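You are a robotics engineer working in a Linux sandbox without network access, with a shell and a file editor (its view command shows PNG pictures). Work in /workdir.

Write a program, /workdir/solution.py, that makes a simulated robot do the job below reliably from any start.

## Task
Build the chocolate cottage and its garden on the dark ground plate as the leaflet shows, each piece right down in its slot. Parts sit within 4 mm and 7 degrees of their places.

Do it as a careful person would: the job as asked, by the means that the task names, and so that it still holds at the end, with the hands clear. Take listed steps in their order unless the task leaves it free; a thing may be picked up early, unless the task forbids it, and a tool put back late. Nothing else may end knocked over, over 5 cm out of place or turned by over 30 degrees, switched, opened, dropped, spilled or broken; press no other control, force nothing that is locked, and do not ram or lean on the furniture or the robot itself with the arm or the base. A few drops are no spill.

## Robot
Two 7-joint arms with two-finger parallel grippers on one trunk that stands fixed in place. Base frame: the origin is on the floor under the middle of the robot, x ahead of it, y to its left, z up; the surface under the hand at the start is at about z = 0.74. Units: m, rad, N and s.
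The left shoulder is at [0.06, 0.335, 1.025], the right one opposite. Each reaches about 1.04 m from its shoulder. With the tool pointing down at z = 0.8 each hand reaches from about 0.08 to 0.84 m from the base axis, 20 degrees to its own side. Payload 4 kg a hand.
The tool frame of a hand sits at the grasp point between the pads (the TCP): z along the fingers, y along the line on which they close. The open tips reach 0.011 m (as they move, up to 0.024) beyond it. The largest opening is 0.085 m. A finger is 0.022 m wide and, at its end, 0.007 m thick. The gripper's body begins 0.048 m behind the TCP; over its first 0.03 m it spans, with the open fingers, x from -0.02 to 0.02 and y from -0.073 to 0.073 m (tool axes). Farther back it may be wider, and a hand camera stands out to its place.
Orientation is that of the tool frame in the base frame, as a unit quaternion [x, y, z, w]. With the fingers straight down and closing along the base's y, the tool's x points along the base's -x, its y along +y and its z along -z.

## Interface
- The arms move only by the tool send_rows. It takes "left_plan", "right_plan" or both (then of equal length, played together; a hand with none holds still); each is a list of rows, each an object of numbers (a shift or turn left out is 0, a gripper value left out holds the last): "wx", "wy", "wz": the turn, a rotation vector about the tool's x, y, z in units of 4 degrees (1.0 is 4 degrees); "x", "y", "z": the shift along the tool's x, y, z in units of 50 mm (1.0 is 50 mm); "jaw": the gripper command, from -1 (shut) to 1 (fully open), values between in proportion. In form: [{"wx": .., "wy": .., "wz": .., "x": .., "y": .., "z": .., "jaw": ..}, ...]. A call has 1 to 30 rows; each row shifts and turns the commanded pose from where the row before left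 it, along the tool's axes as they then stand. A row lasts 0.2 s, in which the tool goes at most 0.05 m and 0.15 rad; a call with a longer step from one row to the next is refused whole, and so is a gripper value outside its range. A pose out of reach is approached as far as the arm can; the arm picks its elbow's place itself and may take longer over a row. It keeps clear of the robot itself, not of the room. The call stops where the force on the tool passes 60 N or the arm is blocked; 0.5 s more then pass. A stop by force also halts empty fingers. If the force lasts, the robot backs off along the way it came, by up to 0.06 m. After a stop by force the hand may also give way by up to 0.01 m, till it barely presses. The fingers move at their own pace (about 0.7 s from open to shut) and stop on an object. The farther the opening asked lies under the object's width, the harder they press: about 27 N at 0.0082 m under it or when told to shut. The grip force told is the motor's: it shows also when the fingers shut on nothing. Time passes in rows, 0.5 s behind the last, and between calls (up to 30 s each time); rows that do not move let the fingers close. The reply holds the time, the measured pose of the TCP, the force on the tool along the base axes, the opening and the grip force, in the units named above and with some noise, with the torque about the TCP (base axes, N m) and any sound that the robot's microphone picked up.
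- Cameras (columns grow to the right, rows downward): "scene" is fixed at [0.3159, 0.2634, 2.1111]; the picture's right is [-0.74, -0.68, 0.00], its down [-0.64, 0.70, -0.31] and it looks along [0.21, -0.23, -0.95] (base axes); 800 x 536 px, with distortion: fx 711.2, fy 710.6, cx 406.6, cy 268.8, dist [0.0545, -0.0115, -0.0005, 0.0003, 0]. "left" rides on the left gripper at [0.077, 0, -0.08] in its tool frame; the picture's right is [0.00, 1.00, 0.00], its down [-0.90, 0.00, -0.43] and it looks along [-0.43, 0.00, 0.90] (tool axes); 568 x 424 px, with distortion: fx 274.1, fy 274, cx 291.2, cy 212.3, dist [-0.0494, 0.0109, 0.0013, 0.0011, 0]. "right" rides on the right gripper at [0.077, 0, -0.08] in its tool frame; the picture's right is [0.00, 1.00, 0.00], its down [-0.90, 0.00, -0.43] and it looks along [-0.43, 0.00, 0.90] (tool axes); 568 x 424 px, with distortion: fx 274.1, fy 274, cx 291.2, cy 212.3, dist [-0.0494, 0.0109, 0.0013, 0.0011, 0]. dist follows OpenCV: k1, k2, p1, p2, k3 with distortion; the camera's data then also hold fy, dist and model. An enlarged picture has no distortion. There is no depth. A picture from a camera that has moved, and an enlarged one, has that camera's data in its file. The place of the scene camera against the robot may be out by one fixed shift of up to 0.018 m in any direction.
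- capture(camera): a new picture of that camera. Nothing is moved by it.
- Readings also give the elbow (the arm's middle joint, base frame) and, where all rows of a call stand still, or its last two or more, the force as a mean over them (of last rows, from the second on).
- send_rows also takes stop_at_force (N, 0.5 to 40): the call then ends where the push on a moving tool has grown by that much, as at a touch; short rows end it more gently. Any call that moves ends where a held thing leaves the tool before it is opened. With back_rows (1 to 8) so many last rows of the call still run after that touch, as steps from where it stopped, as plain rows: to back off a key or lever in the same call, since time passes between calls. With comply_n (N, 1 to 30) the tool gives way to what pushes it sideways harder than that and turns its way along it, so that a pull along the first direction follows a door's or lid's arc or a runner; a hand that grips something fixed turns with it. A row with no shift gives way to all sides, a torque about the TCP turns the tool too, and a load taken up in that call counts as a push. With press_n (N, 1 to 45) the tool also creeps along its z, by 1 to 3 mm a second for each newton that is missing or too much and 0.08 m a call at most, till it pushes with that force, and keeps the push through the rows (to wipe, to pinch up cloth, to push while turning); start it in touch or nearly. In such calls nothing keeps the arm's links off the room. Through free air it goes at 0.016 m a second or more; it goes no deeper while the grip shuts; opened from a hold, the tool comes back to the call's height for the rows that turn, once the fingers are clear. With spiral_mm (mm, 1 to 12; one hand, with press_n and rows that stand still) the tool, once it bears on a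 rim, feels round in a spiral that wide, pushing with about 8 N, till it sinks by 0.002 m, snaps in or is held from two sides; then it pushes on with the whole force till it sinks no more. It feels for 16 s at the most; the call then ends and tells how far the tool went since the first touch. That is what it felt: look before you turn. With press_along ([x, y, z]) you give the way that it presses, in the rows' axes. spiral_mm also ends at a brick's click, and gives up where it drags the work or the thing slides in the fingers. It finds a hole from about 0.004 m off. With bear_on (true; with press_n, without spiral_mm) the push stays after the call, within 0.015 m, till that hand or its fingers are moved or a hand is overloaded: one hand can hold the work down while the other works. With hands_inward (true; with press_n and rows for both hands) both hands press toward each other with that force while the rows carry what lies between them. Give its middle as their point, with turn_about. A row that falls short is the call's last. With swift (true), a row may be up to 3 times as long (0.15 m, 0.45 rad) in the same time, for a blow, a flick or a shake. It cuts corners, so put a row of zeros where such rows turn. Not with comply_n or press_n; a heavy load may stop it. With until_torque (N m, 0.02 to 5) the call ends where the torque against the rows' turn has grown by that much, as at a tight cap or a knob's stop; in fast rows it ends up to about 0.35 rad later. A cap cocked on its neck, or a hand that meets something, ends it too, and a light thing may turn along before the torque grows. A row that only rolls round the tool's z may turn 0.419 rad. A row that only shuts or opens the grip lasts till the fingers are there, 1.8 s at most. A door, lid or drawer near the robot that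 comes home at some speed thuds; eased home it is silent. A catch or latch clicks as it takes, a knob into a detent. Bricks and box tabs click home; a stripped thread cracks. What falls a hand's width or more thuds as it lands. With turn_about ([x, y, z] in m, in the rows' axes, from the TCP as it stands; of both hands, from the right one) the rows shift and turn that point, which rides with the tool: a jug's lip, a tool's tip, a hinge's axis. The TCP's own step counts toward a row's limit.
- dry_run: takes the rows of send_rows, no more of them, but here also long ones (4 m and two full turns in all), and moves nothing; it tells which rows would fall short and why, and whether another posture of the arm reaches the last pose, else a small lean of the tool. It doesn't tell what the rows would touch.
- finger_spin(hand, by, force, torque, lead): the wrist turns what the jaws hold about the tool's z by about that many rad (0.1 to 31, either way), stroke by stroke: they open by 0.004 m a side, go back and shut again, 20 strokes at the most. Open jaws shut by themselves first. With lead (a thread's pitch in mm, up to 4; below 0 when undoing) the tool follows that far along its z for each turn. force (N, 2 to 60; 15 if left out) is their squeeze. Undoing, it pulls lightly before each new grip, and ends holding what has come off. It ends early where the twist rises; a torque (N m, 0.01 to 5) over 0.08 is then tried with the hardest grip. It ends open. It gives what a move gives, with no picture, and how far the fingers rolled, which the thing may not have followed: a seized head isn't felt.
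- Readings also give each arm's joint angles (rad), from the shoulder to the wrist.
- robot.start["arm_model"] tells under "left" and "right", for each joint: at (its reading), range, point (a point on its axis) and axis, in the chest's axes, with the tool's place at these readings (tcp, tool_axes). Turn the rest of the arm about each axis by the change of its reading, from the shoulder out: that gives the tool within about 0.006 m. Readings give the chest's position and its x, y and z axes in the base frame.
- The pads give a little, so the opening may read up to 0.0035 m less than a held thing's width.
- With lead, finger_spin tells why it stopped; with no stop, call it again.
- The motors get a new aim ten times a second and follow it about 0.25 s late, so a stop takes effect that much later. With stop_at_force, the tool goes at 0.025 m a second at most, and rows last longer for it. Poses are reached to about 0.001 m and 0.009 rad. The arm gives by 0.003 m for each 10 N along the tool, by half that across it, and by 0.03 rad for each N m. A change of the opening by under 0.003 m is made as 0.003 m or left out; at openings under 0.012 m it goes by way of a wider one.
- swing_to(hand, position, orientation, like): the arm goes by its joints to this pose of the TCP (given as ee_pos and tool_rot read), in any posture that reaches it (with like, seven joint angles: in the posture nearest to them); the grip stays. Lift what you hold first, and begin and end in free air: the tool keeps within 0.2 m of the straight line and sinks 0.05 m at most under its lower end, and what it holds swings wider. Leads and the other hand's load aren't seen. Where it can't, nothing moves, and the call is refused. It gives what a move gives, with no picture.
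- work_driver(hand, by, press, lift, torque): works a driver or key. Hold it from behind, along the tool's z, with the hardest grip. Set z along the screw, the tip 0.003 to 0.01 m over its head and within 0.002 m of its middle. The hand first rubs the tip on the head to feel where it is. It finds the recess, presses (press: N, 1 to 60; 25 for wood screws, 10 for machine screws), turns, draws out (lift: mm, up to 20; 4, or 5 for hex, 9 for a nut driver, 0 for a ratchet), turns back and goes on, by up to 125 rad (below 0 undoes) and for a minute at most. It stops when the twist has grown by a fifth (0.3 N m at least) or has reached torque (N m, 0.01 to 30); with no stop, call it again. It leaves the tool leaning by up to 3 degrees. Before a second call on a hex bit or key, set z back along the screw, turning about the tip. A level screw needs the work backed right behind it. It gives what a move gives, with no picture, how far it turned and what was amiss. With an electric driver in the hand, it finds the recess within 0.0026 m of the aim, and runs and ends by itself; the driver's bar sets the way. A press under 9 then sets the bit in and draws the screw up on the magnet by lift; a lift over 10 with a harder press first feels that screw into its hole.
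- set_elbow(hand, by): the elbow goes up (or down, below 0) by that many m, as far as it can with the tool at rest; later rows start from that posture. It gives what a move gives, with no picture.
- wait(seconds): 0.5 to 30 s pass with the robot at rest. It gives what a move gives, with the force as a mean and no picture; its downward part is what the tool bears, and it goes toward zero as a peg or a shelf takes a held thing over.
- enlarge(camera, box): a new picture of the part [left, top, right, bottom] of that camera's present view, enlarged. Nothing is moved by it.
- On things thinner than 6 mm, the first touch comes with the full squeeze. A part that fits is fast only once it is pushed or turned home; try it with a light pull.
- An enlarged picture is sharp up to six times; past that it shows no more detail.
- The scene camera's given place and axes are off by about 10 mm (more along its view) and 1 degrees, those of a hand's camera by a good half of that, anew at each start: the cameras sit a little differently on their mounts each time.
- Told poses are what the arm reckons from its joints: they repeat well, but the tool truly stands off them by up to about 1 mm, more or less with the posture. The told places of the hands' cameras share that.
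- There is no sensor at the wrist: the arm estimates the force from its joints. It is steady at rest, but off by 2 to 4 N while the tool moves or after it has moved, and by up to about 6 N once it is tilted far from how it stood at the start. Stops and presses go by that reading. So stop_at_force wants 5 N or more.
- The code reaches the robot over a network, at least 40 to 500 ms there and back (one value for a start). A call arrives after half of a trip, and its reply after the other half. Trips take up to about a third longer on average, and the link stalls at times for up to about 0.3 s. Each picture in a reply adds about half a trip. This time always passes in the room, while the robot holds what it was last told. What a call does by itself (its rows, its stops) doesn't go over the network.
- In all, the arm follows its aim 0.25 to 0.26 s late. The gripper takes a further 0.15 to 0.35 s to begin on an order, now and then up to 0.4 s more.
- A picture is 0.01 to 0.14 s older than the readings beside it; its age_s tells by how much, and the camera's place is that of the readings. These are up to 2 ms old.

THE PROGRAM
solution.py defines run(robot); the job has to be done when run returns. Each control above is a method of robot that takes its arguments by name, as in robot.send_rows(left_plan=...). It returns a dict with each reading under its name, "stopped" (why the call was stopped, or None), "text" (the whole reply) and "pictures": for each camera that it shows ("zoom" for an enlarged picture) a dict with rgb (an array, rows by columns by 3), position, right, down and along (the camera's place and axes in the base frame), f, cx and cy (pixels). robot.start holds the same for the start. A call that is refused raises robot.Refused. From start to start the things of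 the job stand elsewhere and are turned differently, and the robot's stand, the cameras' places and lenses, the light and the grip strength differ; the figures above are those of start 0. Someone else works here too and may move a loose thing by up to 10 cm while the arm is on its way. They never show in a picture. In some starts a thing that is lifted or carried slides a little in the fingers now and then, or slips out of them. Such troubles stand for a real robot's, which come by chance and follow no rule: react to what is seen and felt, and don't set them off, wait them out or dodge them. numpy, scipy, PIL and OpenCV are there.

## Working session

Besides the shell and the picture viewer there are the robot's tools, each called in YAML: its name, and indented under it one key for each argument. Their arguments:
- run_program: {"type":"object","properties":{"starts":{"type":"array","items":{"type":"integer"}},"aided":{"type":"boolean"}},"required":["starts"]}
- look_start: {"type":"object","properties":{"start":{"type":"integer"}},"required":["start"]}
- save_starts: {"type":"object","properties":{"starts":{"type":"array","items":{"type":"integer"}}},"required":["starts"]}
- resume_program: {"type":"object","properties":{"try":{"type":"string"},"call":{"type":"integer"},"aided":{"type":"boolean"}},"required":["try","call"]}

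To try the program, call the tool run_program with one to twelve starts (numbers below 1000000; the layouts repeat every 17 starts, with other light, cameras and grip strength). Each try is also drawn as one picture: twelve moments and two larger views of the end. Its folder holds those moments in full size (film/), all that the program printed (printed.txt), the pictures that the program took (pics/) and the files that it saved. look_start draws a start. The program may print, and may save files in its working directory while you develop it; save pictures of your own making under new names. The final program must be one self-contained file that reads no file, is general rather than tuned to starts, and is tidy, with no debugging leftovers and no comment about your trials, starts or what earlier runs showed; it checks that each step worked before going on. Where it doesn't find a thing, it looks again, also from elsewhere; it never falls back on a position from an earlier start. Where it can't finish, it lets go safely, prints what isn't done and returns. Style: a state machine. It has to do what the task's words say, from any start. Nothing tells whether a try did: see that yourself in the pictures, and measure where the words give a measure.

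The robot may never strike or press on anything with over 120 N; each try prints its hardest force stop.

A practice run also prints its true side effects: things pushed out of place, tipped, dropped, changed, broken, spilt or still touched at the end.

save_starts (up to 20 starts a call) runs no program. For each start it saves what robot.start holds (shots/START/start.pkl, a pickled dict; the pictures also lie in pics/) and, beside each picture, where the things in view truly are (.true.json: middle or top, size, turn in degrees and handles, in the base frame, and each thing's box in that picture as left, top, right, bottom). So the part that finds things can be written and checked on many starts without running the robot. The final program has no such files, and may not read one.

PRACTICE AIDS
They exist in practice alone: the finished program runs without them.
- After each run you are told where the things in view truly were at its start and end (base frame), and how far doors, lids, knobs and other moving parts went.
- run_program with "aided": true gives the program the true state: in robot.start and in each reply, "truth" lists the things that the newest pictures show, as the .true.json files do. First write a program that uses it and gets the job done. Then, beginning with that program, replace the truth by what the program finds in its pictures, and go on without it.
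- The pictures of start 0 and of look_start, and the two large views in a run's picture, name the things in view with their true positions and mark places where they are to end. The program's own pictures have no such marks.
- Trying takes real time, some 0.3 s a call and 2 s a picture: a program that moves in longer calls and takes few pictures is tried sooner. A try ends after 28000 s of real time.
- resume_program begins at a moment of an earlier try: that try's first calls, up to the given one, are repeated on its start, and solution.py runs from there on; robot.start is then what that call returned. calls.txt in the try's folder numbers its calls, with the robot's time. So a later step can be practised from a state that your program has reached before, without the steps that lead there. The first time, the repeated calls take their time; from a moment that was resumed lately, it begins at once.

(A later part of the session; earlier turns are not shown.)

```bash
cd /workdir; cat src/f_plan.py src/f_plan2.py src/f_plan3.py
```

```text
# ---------------------------------------------------------------- planning grips

PICK_GAP, RELEASE_GAP = 6 * MM, 3.5 * MM       # between each open jaw and the part
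LEAST_ROOMS = (1.2 * MM, 0.3 * MM, -0.4 * MM)  # between the hand and other things, as far as need drives it
AMPLE_ROOM = 6 * MM
ACROSS = 0.17                                  # farther than this past the middle, a hand is on the other arm's side


@dataclass
class Grips:
    """Poses of the tool in a part's frame, with the part's width between the jaws and a cost for each."""
    tools: np.ndarray
    widths: np.ndarray
    costs: np.ndarray


def pinch_grips(kind, axis, width, across, along):
    """Every way to lay the pads on one pair of faces: from all sides, and from shallow to deep."""
    plane = pose(np.c_[X, Z, -Y], (0, 0, kind.shape.middle[2])) if axis is Z else pose(np.c_[np.cross(axis, Z), axis, Z])
    u, v = (np.linspace(a, b, round((b - a) / 1.5) + 1) * MM for a, b in (across, along))
    patch = np.array(list(product(u, [0], v)))
    patch = patch[kind.shape.distance(apply(plane, patch + Y * (width / 2 - 1.2) * MM), MM) <= 0.01 * MM]
    centre = apply(inv(plane), kind.shape.middle)
    enough = min(0.3 * len(patch), 110) if len(u) > 1 else min(0.9 * len(patch), 9)
    found = []
    for degrees in range(0, 360, 15):
        facing = turn(Y, degrees)
        x, _, z = apply(inv(facing), patch).T
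        grid = np.array(list(product(np.arange(x.min() - 8 * MM, x.max() + 9 * MM, (4 if len(u) > 1 else 2) * MM),
                                     np.arange(z.min() + 2 * MM, z.max() + 20 * MM, 1.5 * MM))))
        aside, depth = np.abs(x - grid[:, :1]), grid[:, 1:] - z
        under = (aside < 11 * MM) & (depth > 0)
        hold = np.clip(np.minimum(11 * MM - aside, depth) / (3 * MM), 0, 1).sum(1) / enough
        deepest = np.where(aside < 13 * MM, depth, 0).max(1)
        fair = (hold > 0.22) & (deepest < 26 * MM)
        for (gx, gz), share, inside, deep in zip(grid[fair], hold[fair], under[fair], deepest[fair]):
            lever = np.linalg.norm((patch[inside].mean(0) - centre) * ((40, 0, 40) if kind.soft else (18, 0, 2.4)))
            shallow = 0.6 * max(1 - deep / (22 * MM), 0)
            cost = 3 * max(1 - share, 0) ** 2 + lever + shallow + 0.5 * (kind.pinches[0][0] is not axis)
            tool = plane @ facing @ shift((gx, 0, gz - tip_reach(width * MM)))
            found += [(tool, width * MM, cost), (tool @ turn(Z, 180), width * MM, cost)]
    return found


@lru_cache(maxsize=None)
def grips_of(kind):
    return Grips(*map(np.array, zip(*[grip for pinch in kind.pinches for grip in pinch_grips(kind, *pinch)])))


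@dataclass
class Way:
    """How a hand visits a part: it hovers above it, and when empty it comes and goes by way of a step back."""
    part: np.ndarray
    grip: np.ndarray
    width: float
    back: float
    rise: float
    posture: np.ndarray

    def tool(self, kind, part):
        """The tool's pose for the part as it now stands."""
        return kind.nearest(part, self.part) @ self.grip


class Visit:
    """What it costs one arm to take a part at a pose, or leave it there, for each grip; worked out as needed."""

    def __init__(self, arm, kind, grips, part, things, gap_, rise, least):
        self.model, self.kind, self.grips, self.things = arm.model, kind, grips, things
        self.gap, self.rise, self.least = gap_, rise, least
        self.parts, self.ways = part @ kind.symmetries, {}
        self.tools = tools = self.parts[None] @ grips.tools[:, None]
        spare = np.minimum(self.model.spare_reach(tools), self.model.spare_reach(raised(tools, rise)))
        along = tools[..., :3, 2]
        outward = unit((part[:3, 3] - self.model.shoulder) * (1, 1, 0))
        costs = 0.35 * (np.arccos(np.clip(-along[..., 2], -1, 1)) / (45 * DEG)) ** 2 + 1.5 * np.maximum(-tools[..., 2, 0], 0)
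        costs += 2 * np.maximum(1 - spare / 0.06, 0) ** 2 + np.maximum(-along @ outward, 0)
        costs += 0.3 * np.maximum(self.model.side * along[..., 1], 0) + 0.1 * (1 - tools[..., :3, 0] @ outward)
        costs += 5 * max(-self.model.side * part[1, 3] - ACROSS, 0)
        self.costs = np.where((spare > 0.008 + 3 * least) & (along[..., 2] < 0.05), costs, np.inf)
        self.best = self.costs.min(1)

    def way(self, g):
        return self.ways.get((g, self.costs[g].argmin()))

    def refine(self, g):
        """Tests the most promising turn of the part for grip g, and rules out all that would fail likewise."""
        s = self.costs[g].argmin()
        if self.way(g) or not np.isfinite(self.costs[g, s]):
            return
        tool, width = self.tools[g, s], self.grips.widths[g]
        room, back, failures = self._room(tool, width)
        tracks = [] if failures else self.model.postures([raised(tool, self.rise), raised(tool, self.rise / 2), tool])
        if tracks:
            self.ways[g, s] = Way(self.parts[s], self.grips.tools[g], width, back, self.rise, tracks[0][1][0])
            extra = 1.6 * (1 - room / AMPLE_ROOM) ** 2 + tracks[0][0] + 3 * back
            self.costs[g] += [extra if k == s else 0 if (g, k) in self.ways else min(extra, 0.6)
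                              for k in range(len(self.parts))]
        else:
            self.costs[g, s] = np.inf
            rest = np.isfinite(self.costs) & (self.grips.widths == width)[:, None]
            failures = failures or [lambda tools: np.abs(tools - tool).max((1, 2)) < 0.01]
            self.costs[rest] += np.where(np.all([fails(self.tools[rest]) for fails in failures], axis=0), np.inf, 0)
        self.best = self.costs.min(1)

    def _room(self, tool, width):
        """The hand's room and its step back; or else tests for the tool poses that fail as this one does."""
        wide, room = width + 2 * self.gap, AMPLE_ROOM
        for opening, heights in ((wide, (0,)), (width, (0, 8, 20, 40))):
            spare, fails = self._sweep(tool, opening, [(0, h * MM) for h in heights], self.things, self.least)
            room = min(room, spare)
            if room <= self.least:
                return room, 0, [fails]
        exits, everything = [], self.things + [Thing(self.kind.shape, self.parts[0])]
        for back in (0, 0.035):
            moves = [(back * k / 3, 0) for k in (1, 2, 3) if back] + [(back, h * MM) for h in (8, 16, 26, 40, 70)]
            least = self.least if back else max(self.least, min(room - MM, 2.5 * MM))
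            spare, fails = self._sweep(tool, wide, moves, everything, least)
            if spare > least:
                return min(room, spare + 2.5 * MM), back, []
            exits.append(fails)
        return room, 0, exits

    @staticmethod
    def _sweep(tool, opening, moves, things, least):
        def moved(tools, back, height):
            return raised(tools @ shift(-back * Z), height)

        points = hand_at(opening).skin
        cloud = swept(points, [moved(tool, *move) for move in moves])
        room = distances(cloud.reshape(-1, 3), things, AMPLE_ROOM).reshape(len(moves), -1)
        worst = room.min(1).argmin()
        hitting = np.argsort(room[worst])[:(room[worst] <= least).sum() or 1]
        witnesses = points[hitting[::len(hitting) // 3 + 1]]
        return room.min(), lambda tools: clearance(witnesses, moved(tools, *moves[worst]), things, AMPLE_ROOM) <= least


def serves(visits, g):
    """Whether grip g, once tested, serves each of the visits."""
    for visit in visits:
        visit.refine(g)
        if not visit.way(g):
            return False
    return True


def least_cost(grips, visits):
    """No grip serves all the visits at less."""
    return (grips.costs + sum(visit.best for visit in visits)).min()


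def cheapest_grip(costs, visits, patience=600):
    """The grip that serves all the visits at about the least cost, with that cost."""
    tested = []
    for count in range(patience):
        totals = costs + sum(visit.best for visit in visits)
        g = totals.argmin()
        if not np.isfinite(totals[g]) or (tested and min(tested)[0] < totals[g] + 0.02 * len(tested) + count / 300):
            break
        if serves(visits, g):
            tested.append((costs[g] + sum(visit.best[g] for visit in visits), g))
    return min(tested, default=(np.inf, None))


PASS_BACK = 0.07        # how far from its grip a hand waits in a hand-over


def hands_fit(kind, grips, widths, least=4 * MM):
    """Whether each hand can come and go, open, while the other one holds the part."""
    for hand, other in OTHER.items():
        path = [grips[hand] @ shift(-Z * back * MM) for back in (0, 12, 25, 45)]
        wide = hand_at(widths[hand] + 2 * PICK_GAP).skin
        if (clearance(wide, path, [Thing(hand_at(widths[other]), grips[other])], 6 * MM).min() < least
                or clearance(wide, path, [Thing(kind.shape, np.eye(4))], 3 * MM).min() < least / 2):
            return False
    return True


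@dataclass
class Meeting:
    """The part's pose in a hand-over, the grips on it, and for each arm its postures while it waits and while it grips."""
    cost: float
    part: np.ndarray
    grips: dict
    postures: dict


def meeting(kind, grips, widths, near, arms, relief):
    """Where both hands are at ease with these grips, near those postures, and where a fall does little harm."""
    left, right = grips["left"], grips["right"]
    apart = unit(left[:3, 2] - right[:3, 2])
    between = pose(aimed(apart, left[:3, 2] + right[:3, 2] + 0.01 * left[:3, 0]), (left[:3, 3] + right[:3, 3]) / 2)
    places = np.array(list(product(np.arange(0.53, 0.72, 0.045), np.arange(-0.16, 0.17, 0.04), range(-60, 300, 30))))
    parts = np.array([pose(aimed(-Y, spin(Y * dip * DEG) @ X), (x, y, 0)) for x, y, dip in places]) @ inv(between)
    points = [swept(hand_at(FULL_OPENING).corners[::3], [grip, grip @ shift(-PASS_BACK * Z)]).reshape(-1, 3)
              for grip in grips.values()]
    points += [apply(grip, sway(kind.shape, inv(grip), widths[hand])) for hand, grip in grips.items()]
    parts[:, 2, 3] += CARRY_ROOM + 0.01 - relief.room(swept(np.vstack(points), parts))
    middles = apply(parts, kind.shape.middle)
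    costs = relief.harm(middles) + 3 * (middles[:, 2] - relief.level) + 2 * np.abs(middles[:, 1])
    for hand, arm in arms.items():
        tools = parts @ grips[hand]
        costs += 0.2 * Rotation.from_matrix(arm.model.forward(near[hand])[0][0, :3, :3].T @ tools[:, :3, :3]).magnitude()
        costs += np.where(arm.model.spare_reach(tools) > 0.04, np.maximum(-tools[:, 0, 2], 0), np.inf)
    tried = np.zeros(len(costs))
    for _ in range(14):
        k, postures, strains = (costs + tried).argmin(), {}, 0
        for hand, arm in arms.items() if np.isfinite(costs[k]) else ():
            tracks = arm.model.postures([parts[k] @ grips[hand] @ shift(-PASS_BACK * Z), parts[k] @ grips[hand]])
            tracks = [(strain + 0.15 * np.abs(track[0] - near[hand]).max(), track) for strain, track in tracks if strain < 1.5]
            if not tracks:
                break
            strain, postures[hand] = min(tracks, key=lambda entry: entry[0])
            strains += strain
        if len(postures) == 2:
            return Meeting((costs[k] + strains) / 2, parts[k], grips, postures)
        tried += 2 * np.exp(-(((places - places[k]) / (0.08, 0.15, 30)) ** 2).sum(1))
    return None


def cheapest_pass(arms, giver, given, give_visits, taking, relief, patience=2000):
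    """The cheapest way to hand the part over so that the other hand can make its visit: cost, both grips, meeting."""
    kind, taken, taker = taking.kind, taking.grips, OTHER[giver]
    crossed = kind.turns % 4 == 0
    offered = turn(Z, 90 * crossed) @ given.tools

    def costs():
        return given.costs + sum(visit.best for visit in give_visits), taken.costs + taking.best

    rows, columns = (np.nonzero(np.isfinite(v))[0] for v in costs())
    rows, columns = (np.random.default_rng(0).permutation(v)[:1500] for v in (rows, columns))
    pairs = 1 + offered[rows, :3, 2] @ taken.tools[columns, :3, 2].T
    pairs = np.where(pairs < 1.55, 0.8 * np.maximum(pairs - 0.7, 0), np.inf)
    for depth, apart in [(15, 30), (-10, 48), (-60, 95)][2 * (crossed and taken.widths[0] > 0.03):]:
        here, there = (apply(T, Z * depth * MM) for T in (offered[rows], taken.tools[columns]))
        pairs[cdist(here, there) < apart * MM] = np.inf
    for _ in range(patience if pairs.size else 0):
        giving, taking_costs = costs()
        totals = pairs + giving[rows, None] + taking_costs[columns]
        i, j = np.unravel_index(totals.argmin(), totals.shape)
        g, t = rows[i], columns[j]
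        if not np.isfinite(totals[i, j]):
            break
        tested = all(visit.way(g) for visit in give_visits) and taking.way(t)
        if not (serves(give_visits, g) and serves([taking], t) and tested):
            continue
        grips, widths = {giver: offered[g], taker: taken.tools[t]}, {giver: given.widths[g], taker: taken.widths[t]}
        near = {giver: give_visits[0].way(g).posture if give_visits else arms[giver].joints, taker: taking.way(t).posture}
        fitting = hands_fit(kind, grips, widths)
        place = fitting and meeting(kind, grips, widths, near, arms, relief)
        if place:
            return totals[i, j] + place.cost, g, t, place
        alike = [np.abs(T - T[k]).max((1, 2)) < (0.05 if fitting else 3.5 * MM)
                 for T, k in ((offered[rows], i), (taken.tools[columns], j))]
        pairs[np.ix_(*alike)] = np.inf
    return np.inf, None, None, None


# ---------------------------------------------------------------- planning a piece's way

GOOD_COST, PASS_COST, RELAY_COST, GUESS_COST = 2.3, 1.8, 1.0, 12


@dataclass
class Plan:
    """Which hand takes a piece and how, where it is handed over if at all, and how it is set in its seat or on the table."""
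    cost: float
    piece: Thing
    picker: Arm
    pick: Way
    placer: Arm
    place: Way
    meeting: Meeting = None
    relayed: bool = False
    pushed: np.ndarray = None       # if the hand only pushes the piece, the pose that this should bring it to


def cheapest(plans):
    return min(filter(None, plans), key=lambda plan: plan.cost, default=None)


def price(plan):
    return plan.cost if plan else np.inf


class Planner:
    """Finds how a piece gets to a seat. A start is an arm, the grips open to it, and the visit it has to make first, if any."""

    def __init__(self, cell, piece, seat, least):
        self.cell, self.piece, self.seat, self.least = cell, piece, seat, least
        self.grips, self.others = grips_of(piece.kind), [thing for thing in cell.things if thing is not piece]
        self.relief = Relief(self.others, cell.plate, cell.level)
        self.placing = {arm: self.visit(arm, self.grips, seat) for arm in cell.arms.values()}

    def plan(self):
        """By one hand, by way of the table or by a hand-over, whichever costs least; None if nothing serves."""
        starts = [(arm, Grips(inv(self.piece.local)[None], np.array([arm.width]), np.zeros(1)), [])
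                  for arm in self.placing if arm.load is self.piece] or self.starts(self.piece.pose)
        best = cheapest(self.direct(*start, self.seat) for start in starts)
        picking = min(cheapest_grip(grips.costs, visits)[0] for _, grips, visits in starts)
        placing = {arm: cheapest_grip(self.grips.costs, [visit])[0] for arm, visit in self.placing.items()}
        if price(best) > picking + min(placing.values()) + PASS_COST + 0.7:
            best = cheapest([best] + [self.passed(*start) for start in starts])
        if price(best) > picking + min(placing.values()) + RELAY_COST + 1.5:
            best = cheapest([best, self.relayed(starts, placing, price(best))])
        return best

    def rise(self, part, least):
        """How far the piece has to rise from this pose to be above what stands near."""
        tops = [thing.corners[:, 2].max() for thing in self.others if np.linalg.norm(thing.middle - part[:3, 3]) < 0.14]
        return max(max(tops, default=0) + 0.02 - apply(part, self.piece.shape.corners)[:, 2].min(), least)

    def visit(self, arm, grips, part):
        gap_, rise = (RELEASE_GAP, self.rise(part, 0.04)) if part is self.seat else (PICK_GAP, self.rise(part, 0.07))
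        things = self.others + [self.cell.table, self.cell.backdrop(apply(part, self.piece.shape.corners))]
        least = self.least if grips is self.grips else min(self.least, 0)
        return Visit(arm, self.piece.kind, grips, part, things, gap_, rise, least)

    def starts(self, part):
        return [(arm, self.grips, [self.visit(arm, self.grips, part)]) for arm in self.placing]

    def direct(self, arm, grips, picking, goal):
        leaving = self.placing[arm] if picking and goal is self.seat else self.visit(arm, grips, goal)
        cost, g = cheapest_grip(grips.costs, picking + [leaving])
        return None if g is None else Plan(cost, self.piece, arm, picking[0].way(g) if picking else None, arm, leaving.way(g))

    def passed(self, arm, grips, picking):
        taker = self.cell.other(arm)
        cost, g, t, place = cheapest_pass(self.cell.arms, arm.hand, grips, picking, self.placing[taker], self.relief)
        return place and Plan(cost + PASS_COST, self.piece, arm, picking[0].way(g) if picking else None,
                              taker, self.placing[taker].way(t), place)

    def remoteness(self, spots):
        remote = np.maximum(np.abs(spots[..., 1]) - 0.12, 0) + np.maximum(spots[..., 0] - 0.68, 0)
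        return self.relief.harm(spots) + 3 * remote

    def depots(self):
        """Poses in which the piece may rest on free parts of the table, each with the cost of its place."""
        kind, level = self.piece.kind, self.cell.level
        spots = np.array(list(product(np.arange(0.5, 0.8, 0.01), np.arange(-0.55, 0.55, 0.01), [level + 4 * MM])))
        costs = self.remoteness(spots)
        ranks = costs + 30 * (0.06 - distances(spots, self.others, 0.06))
        for _ in range(5):
            k = ranks.argmin()
            ranks[np.linalg.norm(spots - spots[k], axis=1) < 0.06] = np.inf
            for rest in kind.rests:
                for heading in np.arange(0, 360 / (1 + kind.alike_upside_down if rest % 180 else kind.turns), 20):
                    depot = kind.levelled(shift(spots[k] * (1, 1, 0)) @ kind.resting(rest, heading, level))
                    distance, angle = gap(kind.nearest(depot, self.piece.pose), self.piece.pose)
                    if (distance > 0.03 or angle > 0.7) and clearance(kind.shape.skin, depot, self.others, 0.01)[0] > 6 * MM:
                        yield costs[k], depot

    def relayed(self, starts, placing, budget):
        """The cheapest plan that sets the piece down where it can be gripped anew, counting the way on from there."""
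        options, best = [], None
        for harm, depot in self.depots():
            again = self.starts(depot)
            guess = GUESS_COST + min(least_cost(grips, picking) + placing[self.cell.other(arm)]
                                     for arm, grips, picking in again)
            onward = min(guess, *(least_cost(grips, picking + [self.placing[arm]]) for arm, grips, picking in again))
            for arm, grips, picking in starts:
                first = least_cost(grips, picking + [self.visit(arm, grips, depot)])
                options.append((RELAY_COST + harm + first + onward, harm, guess, depot, (arm, grips, picking)))
        for count, (bound, harm, guess, depot, start) in enumerate(sorted(options, key=lambda option: option[0])[:60]):
            if bound + 0.05 * count >= min(budget, price(best)):
                break
            plan = self.direct(*start, depot)
            if plan:
                onward = cheapest(self.direct(*again, self.seat) for again in self.starts(depot))
                plan.cost, plan.relayed = plan.cost + RELAY_COST + harm + min(price(onward), guess), True
                best = cheapest([best, plan])
        return best


# ---------------------------------------------------------------- pushing a piece that cannot be gripped as it lies

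PUSH_STEP, PUSH_STEPS = 16 * MM, 5
PUSH_GAP, LANE = 3.5 * MM, 8 * MM      # the fingers come down so far behind the piece, and touch it so far to each side
LEANS = np.array([turn(Z, way) @ turn(Y, tilt) @ turn(Z, roll - way) @ turn(X, 180) for tilt in (0, 15, 30, 45, 58)
                  for way in range(0, 360, 30 if tilt else 360) for roll in range(0, 360, 90)])


class Push:
    """A straight push of the shut hand along a heading, aside from the piece's middle by a share of its half width."""

    def __init__(self, piece, heading, aside):
        cloud = apply(piece.pose, np.vstack([piece.shape.skin, piece.shape.speckle[0]]))
        frame = shift(cloud.mean(0)) @ turn(Z, heading)
        self.piece, self.frame = piece, frame @ shift(aside * Y * (np.sign(aside) * apply(inv(frame), cloud)[:, 1]).max())
        self.points = apply(inv(self.frame), cloud)
        self.lane = self.points[np.abs(self.points[:, 1]) < LANE]

    def course(self):
        """The piece's poses, six for each step, as it slides and turns ahead of the fingers."""
        T, poses, inertia = np.eye(4), [], 0.8 * self.points[:, :2].var(0).sum()
        for front in self.lane[:, 0].min() + PUSH_STEP / 6 * np.arange(1, 6 * PUSH_STEPS + 1):
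            cloud = apply(T, self.points)
            touch, centre = cloud[(cloud[:, 0] + (np.abs(cloud[:, 1]) > LANE)).argmin()], cloud.mean(0)
            depth, across = max(front - touch[0], 0) * (abs(touch[1]) <= LANE), np.cross(Z, touch - centre)
            angle = across[0] * depth / (inertia + across @ across)
            T = shift(centre + depth * X - angle * across) @ pose(spin(Z * angle)) @ shift(-centre) @ T
            poses.append(self.frame @ T @ inv(self.frame) @ self.piece.pose)
        return np.reshape(poses, (PUSH_STEPS, 6, 4, 4))

    @cached_property
    def grips(self):
        """Tool poses with the fingertips just behind the piece, the lower the better."""
        tips = swept(np.vstack([solid.skin(2 * MM) for solid in hand_at(0).solids[:4]]), LEANS)
        bottom, lowest = tips[..., 2].min(1), self.points[:, 2].min()
        side = np.average(tips[..., 1], axis=1, weights=tips[..., 2] < bottom[:, None] + 4 * MM)
        levels, (x, _, z) = lowest + MM * np.arange(90), self.lane.T
        rears, tools, costs = np.where(np.abs(z - levels[:, None]) < 1.5 * MM, x, 1).min(1), [], []
        for height in np.arange(lowest + 1.6 * MM, min(z.max() - 2.5 * MM, lowest + 0.035), 2 * MM):
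            layers = np.minimum(np.rint((tips[..., 2] - bottom[:, None] + height - lowest) / MM).astype(int), len(levels) - 1)
            behind = (rears[layers] - tips[..., 0]).min(1) - PUSH_GAP
            tools += [shift(at) @ lean for at, lean in zip(np.c_[behind, -side, height - bottom], LEANS)]
            costs += [100 * (height - lowest)] * len(LEANS)
        return Grips(inv(self.piece.pose) @ self.frame @ np.reshape(tools, (-1, 4, 4)), np.zeros(len(costs)), np.array(costs))


class Pusher(Planner):
    """Finds a push after which the piece can be gripped, or at least lies more freely."""

    def plan(self, rng):
        """Chance has a part in the choice, so that a push that did nothing is not tried over and over."""
        options, best = list(self.options(rng)), None
        for count, (bound, site, rest, push, steps) in enumerate(sorted(options, key=lambda option: option[0])):
            if bound + 0.05 * count >= price(best):
                break
            picking = min([GUESS_COST] + [cheapest_grip(grips.costs, visits, 200)[0] for _, grips, visits in self.starts(rest)])
            for arm in self.placing if site + picking < price(best) and len(push.grips.costs) else ():
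                visits = self.visits(arm, push, steps)
                cost, g = cheapest_grip(push.grips.costs * len(visits), visits, 300)
                if g is not None:
                    plan = Plan(site + picking + cost / len(visits), self.piece, arm, visits[0].way(g), arm, visits[-1].way(g))
                    plan.pushed, best = rest, cheapest([best, plan])
        return best

    def options(self, rng):
        """Pushes that keep the piece off other things, as (least cost, the new place's cost, new pose, push, steps)."""
        piece, kind = self.piece, self.piece.kind
        around = self.others + [self.cell.backdrop(piece.corners)]
        least = min(clearance(kind.shape.skin, piece.pose, around, MM)[0], 0) - MM
        for heading, aside in product(np.arange(0, 360, 22.5) + yaw(self.cell.plate.pose), (0, -0.65, 0.65)):
            push = Push(piece, heading, aside)
            for steps, poses in enumerate(push.course() if len(push.lane) else (), 1):
                if clearance(kind.shape.skin, poses[1::2], around, MM).min() < least:
                    break
                rest = self.settled(poses[-1])
                cloud, standing_ = apply(rest, kind.shape.skin), [thing for thing in self.others if thing.kind.pinches]
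                site = self.remoteness(cloud).mean() + 40 * (0.05 - distances(cloud, standing_, 0.05).min()) + rng.random()
                site += 100 * (0.015 - distances(cloud + 2 * MM * Z, self.others, 0.015).min())
                picking = min([GUESS_COST] + [least_cost(grips, visits) for _, grips, visits in self.starts(rest)])
                yield site + picking, site, rest, push, steps

    def settled(self, T):
        """The pose nearest to this one in which the piece rests on what lies under its middle."""
        kind, middle = self.piece.kind, apply(T, self.piece.shape.middle)
        bases = [thing for thing in self.others if not thing.kind.pinches] + [self.cell.table]
        floor = self.cell.floor - cast(bases, np.r_[middle[:2], self.cell.floor], -Z[None])[0][0]
        rest, level = max(((rest, alike @ turn(X, -rest)) for rest in kind.rests for alike in T @ kind.symmetries),
                          key=lambda option: option[1][2, 2])
        return kind.levelled(shift(middle * (1, 1, 0)) @ kind.resting(rest, yaw(level), floor))

    def visits(self, arm, push, steps):
        """The hand's visits along the push."""
        kind, part = replace(self.piece.kind, turns=1, alike_upside_down=False), self.piece.pose
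        things = self.others + [self.cell.table, self.cell.backdrop(self.piece.corners)]
        return [Visit(arm, kind, push.grips, shift(push.frame[:3, 0] * length) @ part, things, 0,
                      self.rise(part, 0.07), self.least)
                for length in np.linspace(0, PUSH_GAP + steps * PUSH_STEP, steps + 1)]
```

```bash
cd /workdir; cat src/i_job.py
```

```text
# ---------------------------------------------------------------- the job

GATE = 2.5 * MM                 # a piece is lined up this far over a gap that it has to enter
IN_LINE = 0.6 * MM
PUSHES = ((7, 1.3 * MM), (12, 2.5 * MM))        # force, and how near to its goal it has to bring the piece
NUDGES = 0.8 * np.array([                       # mm along the plate's x and y and degrees, by which it is aimed aside in turn
    (0, 0, 0), (0, 0, 0), (0, 0, 0), (0, 1, 0), (0, -1, 0), (1, 0, 0), (-1, 0, 0), (0, 0, 2), (0, 0, -2),
    (1, 1, 0), (-1, -1, 0), (1, -1, 0), (-1, 1, 0), (0, 2, 0), (0, -2, 0), (2, 0, 0), (-2, 0, 0)])
TRIES = 30      # so often it may choose anew or recover without getting further; a vain search or plan counts sixfold


class State(Enum):
    SURVEY = auto()
    CHOOSE = auto()
    LOCATE = auto()
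    PICK = auto()
    PUSH = auto()
    HAND_OVER = auto()
    SET_DOWN = auto()
    CARRY = auto()
    ALIGN = auto()
    INSERT = auto()
    RELEASE = auto()
    CHECK = auto()
    INSPECT = auto()
    RECOVER = auto()
    GIVE_UP = auto()
    DONE = auto()


class Job:
    """The state machine: each state is the method of its name, and gives the next state."""

    def __init__(self, robot):
        self.cell, self.steps = Cell(robot), leaflet_steps()
        self.state, self.failed, self.tries, self.fewest = State.SURVEY, None, 0, len(self.steps)
        self.step, self.plan, self.stage, self.pecks = self.steps[0], None, 0, 0
        self.shaken = False     # whether a falling piece may have hit the work

    def run(self):
        while self.state is not State.DONE:
            self.tries += self.state in (State.CHOOSE, State.RECOVER)
            self.tries += 5 * (self.state is State.RECOVER and self.failed in (State.SURVEY, State.CHOOSE))
            self.state = self.state if self.tries <= TRIES else State.GIVE_UP
            try:
                self.state = getattr(self, self.state.name.lower())()
            except Setback as setback:
                print(f"Setback in {self.state.name}: {setback}")
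                self.state, self.failed = State.RECOVER, self.state

    def seated(self, step):
        """The piece that sits in the step's seat, if there is one."""
        seat = self.cell.plate.pose @ step.seat
        pieces = [thing for thing in self.cell.family(self.cell.plate) if thing.kind is step.kind]
        return next((piece for piece in pieces if step.kind.sits_at(piece.pose, seat)), None)

    @property
    def todo(self):
        return [step for step in self.steps if not self.seated(step)]

    @property
    def seat(self):
        """Where the piece of this step is let go."""
        return raised(self.cell.plate.pose @ self.step.seat, self.step.let_go * MM)

    @property
    def narrows(self):
        """The heights of the gaps that the piece has yet to enter."""
        return [height * MM for height in self.step.narrows[self.stage:]]

    @property
    def onward(self):
        """The state in which the plan goes on with the piece in a hand."""
        return State.HAND_OVER if self.plan.meeting else State.SET_DOWN if self.plan.relayed else State.CARRY

    # ------------------------------------------------------------ finding and choosing

    def survey(self):
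        cell = self.cell
        if cell.doubt == MOUNT_DOUBT:
            cell.search([cell.plate])
            cell.calibrate()
        cell.search([thing for thing in cell.missing if thing not in cell.strays])
        for piece in [thing for thing in cell.missing if thing in cell.strays]:
            cell.hunt(piece)
        return State.CHOOSE

    def choose(self):
        cell, todo = self.cell, self.todo
        if cell.missing:
            return State.SURVEY
        if not todo or self.shaken:
            return State.INSPECT
        held, placed = [arm.load for arm in cell.arms.values() if arm.load], [self.seated(step) for step in self.steps]
        self.step = next((step for step in todo if held and step.kind is held[0].kind), todo[0])
        spare = sorted((t for t in cell.things if t.kind is self.step.kind and t not in placed), key=lambda t: t.middle[0])
        pieces, self.plan = held or [thing for thing in spare if thing in cell.strays] or spare, None
        for least in LEAST_ROOMS:
            for piece in pieces:
                if price(self.plan) > GOOD_COST:
                    self.plan = cheapest([self.plan, Planner(cell, piece, self.seat, least).plan()])
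            if price(self.plan) < GUESS_COST:
                break
        for least in () if held else LEAST_ROOMS[:2]:
            self.plan = self.plan or Pusher(cell, pieces[0], self.seat, least).plan(np.random.default_rng(self.tries))
        if not self.plan:
            raise Setback(f"no grip takes the {self.step.name} to its place")
        return State.LOCATE if self.plan.pick else self.onward

    def locate(self):
        """Looks at the piece from right above its grip."""
        cell, piece, arm, way = self.cell, self.plan.piece, self.plan.picker, self.plan.pick
        tool, root = way.tool(piece.kind, piece.pose), piece.chain[0]
        hover = raised(tool @ shift(-0.045 * Z), way.rise)
        if arm.model.spare_reach(hover) < 0.012:
            hover = raised(tool @ shift(-way.back * Z), way.rise)
        arm.set_jaws(FULL_OPENING)
        if not cell.router(arm).arms_are_apart(way.posture, [tool, raised(tool, way.rise), hover]):
            cell.park(cell.other(arm))
        cell.travel(arm, hover, way.posture)
        view = cell.look(arm, halo(piece.shape, piece.pose, 0.02 if root is piece else 0.05))
        if cell.register([view], root, 4) < (0.5 if root in cell.strays else SURE):
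            cell.lose(root)
            raise Setback(f"the {root.kind.name} is not where it was")
        if root is not piece and agreement([view], [piece])[0] < 0.65 and not cell.recheck(piece, piece.pose, [view]):
            raise Setback(f"the {piece.kind.name} is not where it was")
        distance, angle = gap(tool, way.tool(piece.kind, piece.pose))
        if gap(arm.tool, hover)[0] > 5 * MM or distance > 8 * MM or angle > 6 * DEG:
            return State.CHOOSE
        return State.PICK if self.plan.pushed is None else State.PUSH

    # ------------------------------------------------------------ taking

    def approach(self, opening):
        """Brings the hand down to the piece, with a last look at it on the way."""
        piece, arm, way = self.plan.piece, self.plan.picker, self.plan.pick
        tool = way.tool(piece.kind, piece.pose)
        off = tool @ shift(-way.back * Z)
        arm.set_jaws(opening)
        arm.go(raised(off, way.rise))
        arm.way_out = way.back, tool[2, 3] + way.rise
        arm.go(raised(off, 0.04 * (not way.back)), pace=4 * MM, stop_at_force=10)
        view = self.cell.look(arm, halo(piece.shape, piece.pose, 0.02))
        fit([view], [view.station], self.cell.family(piece.chain[0]))
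        share, count = agreement([view], [piece])
        if share < 0.35 and count > 15:
            self.cell.lose(piece.chain[0])
            raise Setback(f"the {piece.kind.name} is no longer where it was")
        arm.go(raised(off, 0.012 * (not way.back)), tool, pace=4 * MM, stop_at_force=10)
        arm.settle(tool)

    def pick(self):
        self.approach(self.plan.pick.width + 2 * PICK_GAP)
        self.plan.picker.grip(self.plan.piece, self.plan.pick)
        self.plan.picker.withdraw()
        return self.onward

    def push(self):
        """Pushes a piece that cannot be gripped as it lies; it has then to be found anew."""
        plan, piece, arm = self.plan, self.plan.piece, self.plan.picker
        stroke = (plan.place.part - plan.pick.part)[:3, 3]
        self.approach(0)
        piece.put(plan.pushed)
        self.cell.lose(piece, astray=True)
        arm.way_out = plan.place.back, arm.way_out[1]
        arm.follow(line(arm.tool, shift(stroke) @ arm.tool, 3 * MM), stop_at_force=8)
        arm.go(shift(-PUSH_GAP * unit(stroke)) @ arm.tool)
        arm.withdraw()
        return State.CHOOSE

    def hand_over(self):
        cell, plan = self.cell, self.plan
        piece, giver, taker, way, meet = plan.piece, plan.picker, plan.placer, plan.place, plan.meeting
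        taker.set_jaws(FULL_OPENING)
        cell.travel(giver, meet.part @ meet.grips[giver.hand], meet.postures[giver.hand][-1])
        offered = piece.kind.nearest(piece.pose, meet.part)
        piece.put(offered, giver.station)
        giver.note_grip()
        if not cell.reach(taker, offered @ way.grip @ shift(-PASS_BACK * Z), meet.postures[taker.hand][0], 3 * MM):
            raise Setback("the hands find no way to meet")
        views = [cell.look(arm, halo(piece.shape, piece.pose, 0.02)) for arm in (giver, taker)]
        self.find_in_hand(giver, views, [view.station for view in views], [])
        tool = taker.told(piece.pose @ way.grip)
        distance, angle = gap(offered @ way.grip, piece.pose @ way.grip)
        grips, widths = {giver.hand: inv(piece.local), taker.hand: way.grip}, {giver.hand: giver.width, taker.hand: way.width}
        if distance > 0.02 or angle > 10 * DEG or not hands_fit(piece.kind, grips, widths, least=MM):
            return State.CHOOSE
        taker.set_jaws(way.width + 2 * PICK_GAP)
        taker.go(tool @ shift(-0.045 * Z))
        taker.way_out = PASS_BACK, 0
        taker.go(tool, pace=4 * MM, stop_at_force=10)
        taker.settle(tool)
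        giver.ease()
        taker.grip(piece, way, shared=True)
        taker.way_out, giver.way_out = None, taker.way_out
        giver.let_go(PICK_GAP)
        taker.tighten()
        giver.withdraw()
        plan.picker, plan.pick, plan.meeting = taker, None, None
        return State.CARRY

    @staticmethod
    def find_in_hand(arm, views, frames, others):
        """Finds the held piece's pose in the hand, together with the frames that place the other things."""
        piece = arm.load
        slid = refind(views, piece, arm.slips) > arm.slips[0][0]
        fit(views, frames + [piece], others + [piece], searches=0)
        share, count = agreement(views, [piece])
        if share < 0.25 and count > 20:
            raise Setback(f"the {piece.kind.name} is not seen in the hand")
        seen = share > 0.75 and count > 20
        if seen or slid:
            arm.load_seen = seen
            arm.note_grip()

    # ------------------------------------------------------------ placing

    def can_leave(self, part, gap_):
        """Whether the hand, holding the piece as it now does, can leave it at this pose."""
        arm, way = self.plan.placer, self.plan.place
        tool, things = part @ inv(arm.load.local), self.cell.things + [self.cell.table]
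        distance, angle = gap(tool, part @ way.grip)
        room = clearance(hand_at(way.width + 2 * gap_).skin, tool, things, 2 * MM)[0]
        return room > -0.5 * MM and arm.model.spare_reach(tool) > 0.004 and distance < 0.025 and angle < 15 * DEG

    def set_down(self):
        """Leaves the piece on the table, to be gripped anew."""
        cell, piece, arm, way = self.cell, self.plan.piece, self.plan.placer, self.plan.place
        cell.travel(arm, raised(way.part @ way.grip, way.rise), way.posture)
        self.find_in_hand(arm, [cell.look(arm, halo(piece.shape, piece.pose, 0.02))], [], [])
        if not self.can_leave(way.part, PICK_GAP):
            return State.CHOOSE
        arm.way_out = way.back, (way.part @ way.grip)[2, 3] + way.rise
        arm.set_down(way.part @ inv(piece.local))
        piece.put(way.part)
        cell.strays.add(piece)
        arm.withdraw()
        return State.CHOOSE

    def carry(self):
        cell, piece, arm, way = self.cell, self.plan.piece, self.plan.placer, self.plan.place
        part = piece.kind.nearest(self.seat, way.part)
        tool = part @ inv(piece.local)
        cell.travel(arm, raised(tool, way.rise), way.posture)
        self.stage, self.pecks = 0, 0
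        cell.other(arm).set_jaws(FULL_OPENING)
        path = [tool, raised(tool, way.rise / 2), raised(tool @ shift(-way.back * Z), way.rise)]
        cell.watch(arm, raised(part, self.narrows[-1] + GATE), path)
        arm.way_out = way.back, arm.tool[2, 3]
        self.measure(wide=True)
        return State.ALIGN

    def measure(self, wide=False):
        """Finds the plate and the held piece with both cameras."""
        cell, piece, arm = self.cell, self.plan.piece, self.plan.placer
        around = np.vstack([halo(piece.shape, piece.pose, 0.015), halo(piece.shape, self.seat, 0.04)])
        views = [cell.look(each, around) for each in (arm, cell.other(arm))]
        cell.find_plate(views, 4 if wide else 1.5)
        self.find_in_hand(arm, views, [cell.plate] + [view.station for view in views], cell.family(cell.plate))

    def offset(self):
        """The seat that the held piece is meant for, its height over it, and how far its lower edge strays from it."""
        piece, seats = self.plan.piece, self.step.slants[self.stage:] + (self.step.seat,)
        seat = piece.kind.nearest(self.cell.plate.pose @ seats[0], piece.pose)
        if piece.kind.turns == ROUND:
            seat = pose(aimed(Z, piece.pose[:3, 0]), seat[:3, 3])
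        x, y, degrees = NUDGES[self.pecks]
        seat = shift(self.cell.plate.pose[:3, :2] @ (x, y) * MM) @ seat @ turn(Z, degrees)
        errors = piece.corners - apply(seat, piece.shape.corners)
        heights = apply(seat, piece.shape.corners)[:, 2] - seat[2, 3]
        stray = np.linalg.norm(errors[:, :2], axis=1) / (1 + np.maximum(heights - self.narrows[0], 0) / 0.03)
        return seat, errors[:, 2].mean(), stray.max()

    def align(self):
        """Lines the piece up over the next gap."""
        piece, arm, gate = self.plan.piece, self.plan.placer, self.narrows[0] + GATE
        for attempt in range(6):
            if not self.can_leave(piece.kind.nearest(self.seat, self.plan.place.part), RELEASE_GAP):
                arm.withdraw()
                return State.CHOOSE
            seat, height, stray = self.offset()
            if abs(height - gate) < 1.5 * MM and stray < (IN_LINE + 0.15 * MM * attempt) * self.step.leeway:
                return State.INSERT
            level = blend(piece.pose, raised(seat, height), 1 if stray > 2 * MM else 0.7)
            target = arm.told(raised(level, gate - height) @ inv(piece.local))
            if height > gate + 6 * MM:
                arm.go(raised(target, height - gate), pace=5 * MM)
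                arm.go(target, pace=4 * MM, stop_at_force=10)
                arm.settle(target)
            else:
                arm.go(*[raised(arm.tool, gate - height)] * bool(height < gate - MM), target, pace=3 * MM)
            self.measure()
        raise Setback(f"the {self.step.name} does not come in line")

    def insert(self):
        """Lowers the piece through the gap; where it stands on the rim, it is lined up anew."""
        arm, narrow = self.plan.placer, self.narrows[0]
        goal = self.narrows[1] + GATE if len(self.narrows) > 1 else self.step.let_go * MM
        for force, home in PUSHES:
            drop = self.offset()[1] - (goal or -1.5 * MM)
            arm.follow(line(arm.tool, raised(arm.tool, -drop), 2 * MM), stop_at_force=force)
            self.measure()
            _, height, stray = self.offset()
            if height < goal + home:
                self.stage, self.pecks = self.stage + 1, 0
                return State.ALIGN if self.narrows else State.RELEASE
            if height > narrow - 0.9 * MM * self.step.leeway or stray > 1.5 * MM * self.step.leeway:
                break
        self.pecks += 1
        if self.pecks == len(NUDGES):
            raise Setback(f"the {self.step.name} does not go in")
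        return State.ALIGN

    def release(self):
        piece, arm = self.plan.piece, self.plan.placer
        piece.put(raised(piece.pose, -self.step.let_go * MM), self.cell.plate)
        arm.let_go(RELEASE_GAP)
        arm.withdraw()
        return State.CHECK

    def check(self):
        """Makes sure of the piece just placed, and of the earlier ones that show beside it."""
        cell, piece, arm = self.cell, self.plan.piece, self.plan.placer
        arm.set_jaws(FULL_OPENING)
        views = [cell.look(each, halo(piece.shape, piece.pose, 0.04)) for each in (arm, cell.other(arm))]
        cell.register(views, cell.plate, 2, without=piece)
        if not cell.recheck(piece, cell.plate.pose @ self.step.seat, views):
            raise Setback(f"the {self.step.name} is not in its place")
        print(f"The {self.step.name} is in its place.")
        cell.strays.discard(piece)
        cell.review(views, [thing for thing in cell.family(cell.plate) if thing is not piece])
        if len(self.todo) < self.fewest:
            self.tries, self.fewest = 0, len(self.todo)
        for each in cell.arms.values():
            each.model.shunned.clear()
        return State.CHOOSE

    # ------------------------------------------------------------ ending

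    def inspect(self):
        """Looks the work over from four sides, and takes the hands away."""
        cell, views = self.cell, []
        for arm in cell.arms.values():
            for azimuth in (5, 80):
                if cell.face(arm, cell.plate.middle + 0.04 * Z, 0.28, 38, azimuth):
                    views.append(cell.look(arm, np.vstack([thing.corners for thing in cell.family(cell.plate)])))
            cell.park(arm)
        cell.find_plate(views, 4)
        self.shaken = False
        for step in self.steps:
            piece = self.seated(step)
            if piece and not cell.recheck(piece, cell.plate.pose @ step.seat, views):
                print(f"The {step.name} is no longer in its place.")
        if self.todo:
            return State.CHOOSE
        for arm in cell.arms.values():
            cell.park(arm)
        print("The cottage and its garden are built.")
        return State.DONE

    def recover(self):
        """Notes what was lost, or else which postures did not serve, and takes the hands out of narrow places."""
        cell = self.cell
        for arm in cell.arms.values():
            arm.load_seen = False
            if arm.load and not arm.holds():
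                cell.lose(arm.load, astray=True)
                arm.load, self.shaken = None, len(cell.family(cell.plate)) > 1
        for arm, posture in () if cell.missing else self.postures_tried():
            arm.model.shunned.append(posture)
        if self.failed in (State.PICK, State.PUSH) and self.plan.piece in cell.things:
            cell.lose(self.plan.piece, astray=True)
        for arm in cell.arms.values():
            arm.withdraw()
            if arm.load and self.failed is State.CHOOSE:
                cell.lay_down(arm)
        return State.CHOOSE

    def postures_tried(self):
        plan = self.plan
        if self.failed in (State.LOCATE, State.PICK, State.PUSH):
            return [(plan.picker, plan.pick.posture)]
        if self.failed is State.HAND_OVER and plan.meeting:
            return [(self.cell.arms[hand], track[0]) for hand, track in plan.meeting.postures.items()]
        if self.failed in (State.SET_DOWN, State.CARRY, State.ALIGN, State.INSERT):
            watcher = self.cell.other(plan.placer)
            return [(plan.placer, plan.place.posture), (watcher, watcher.joints)]
        return []

    def give_up(self):
        """Lays down what the hands hold, and takes them away."""
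        for arm in self.cell.arms.values():
            try:
                arm.withdraw()
                if arm.load and arm.holds():
                    self.cell.lay_down(arm)
                self.cell.park(arm)
            except Setback as setback:
                print(f"The {arm.hand} hand stays where it is: {setback}")
        print("Not done: " + (", ".join(step.name for step in self.todo) or "the last look at the finished work"))
        return State.DONE


def run(robot):
    Job(robot).run()
```

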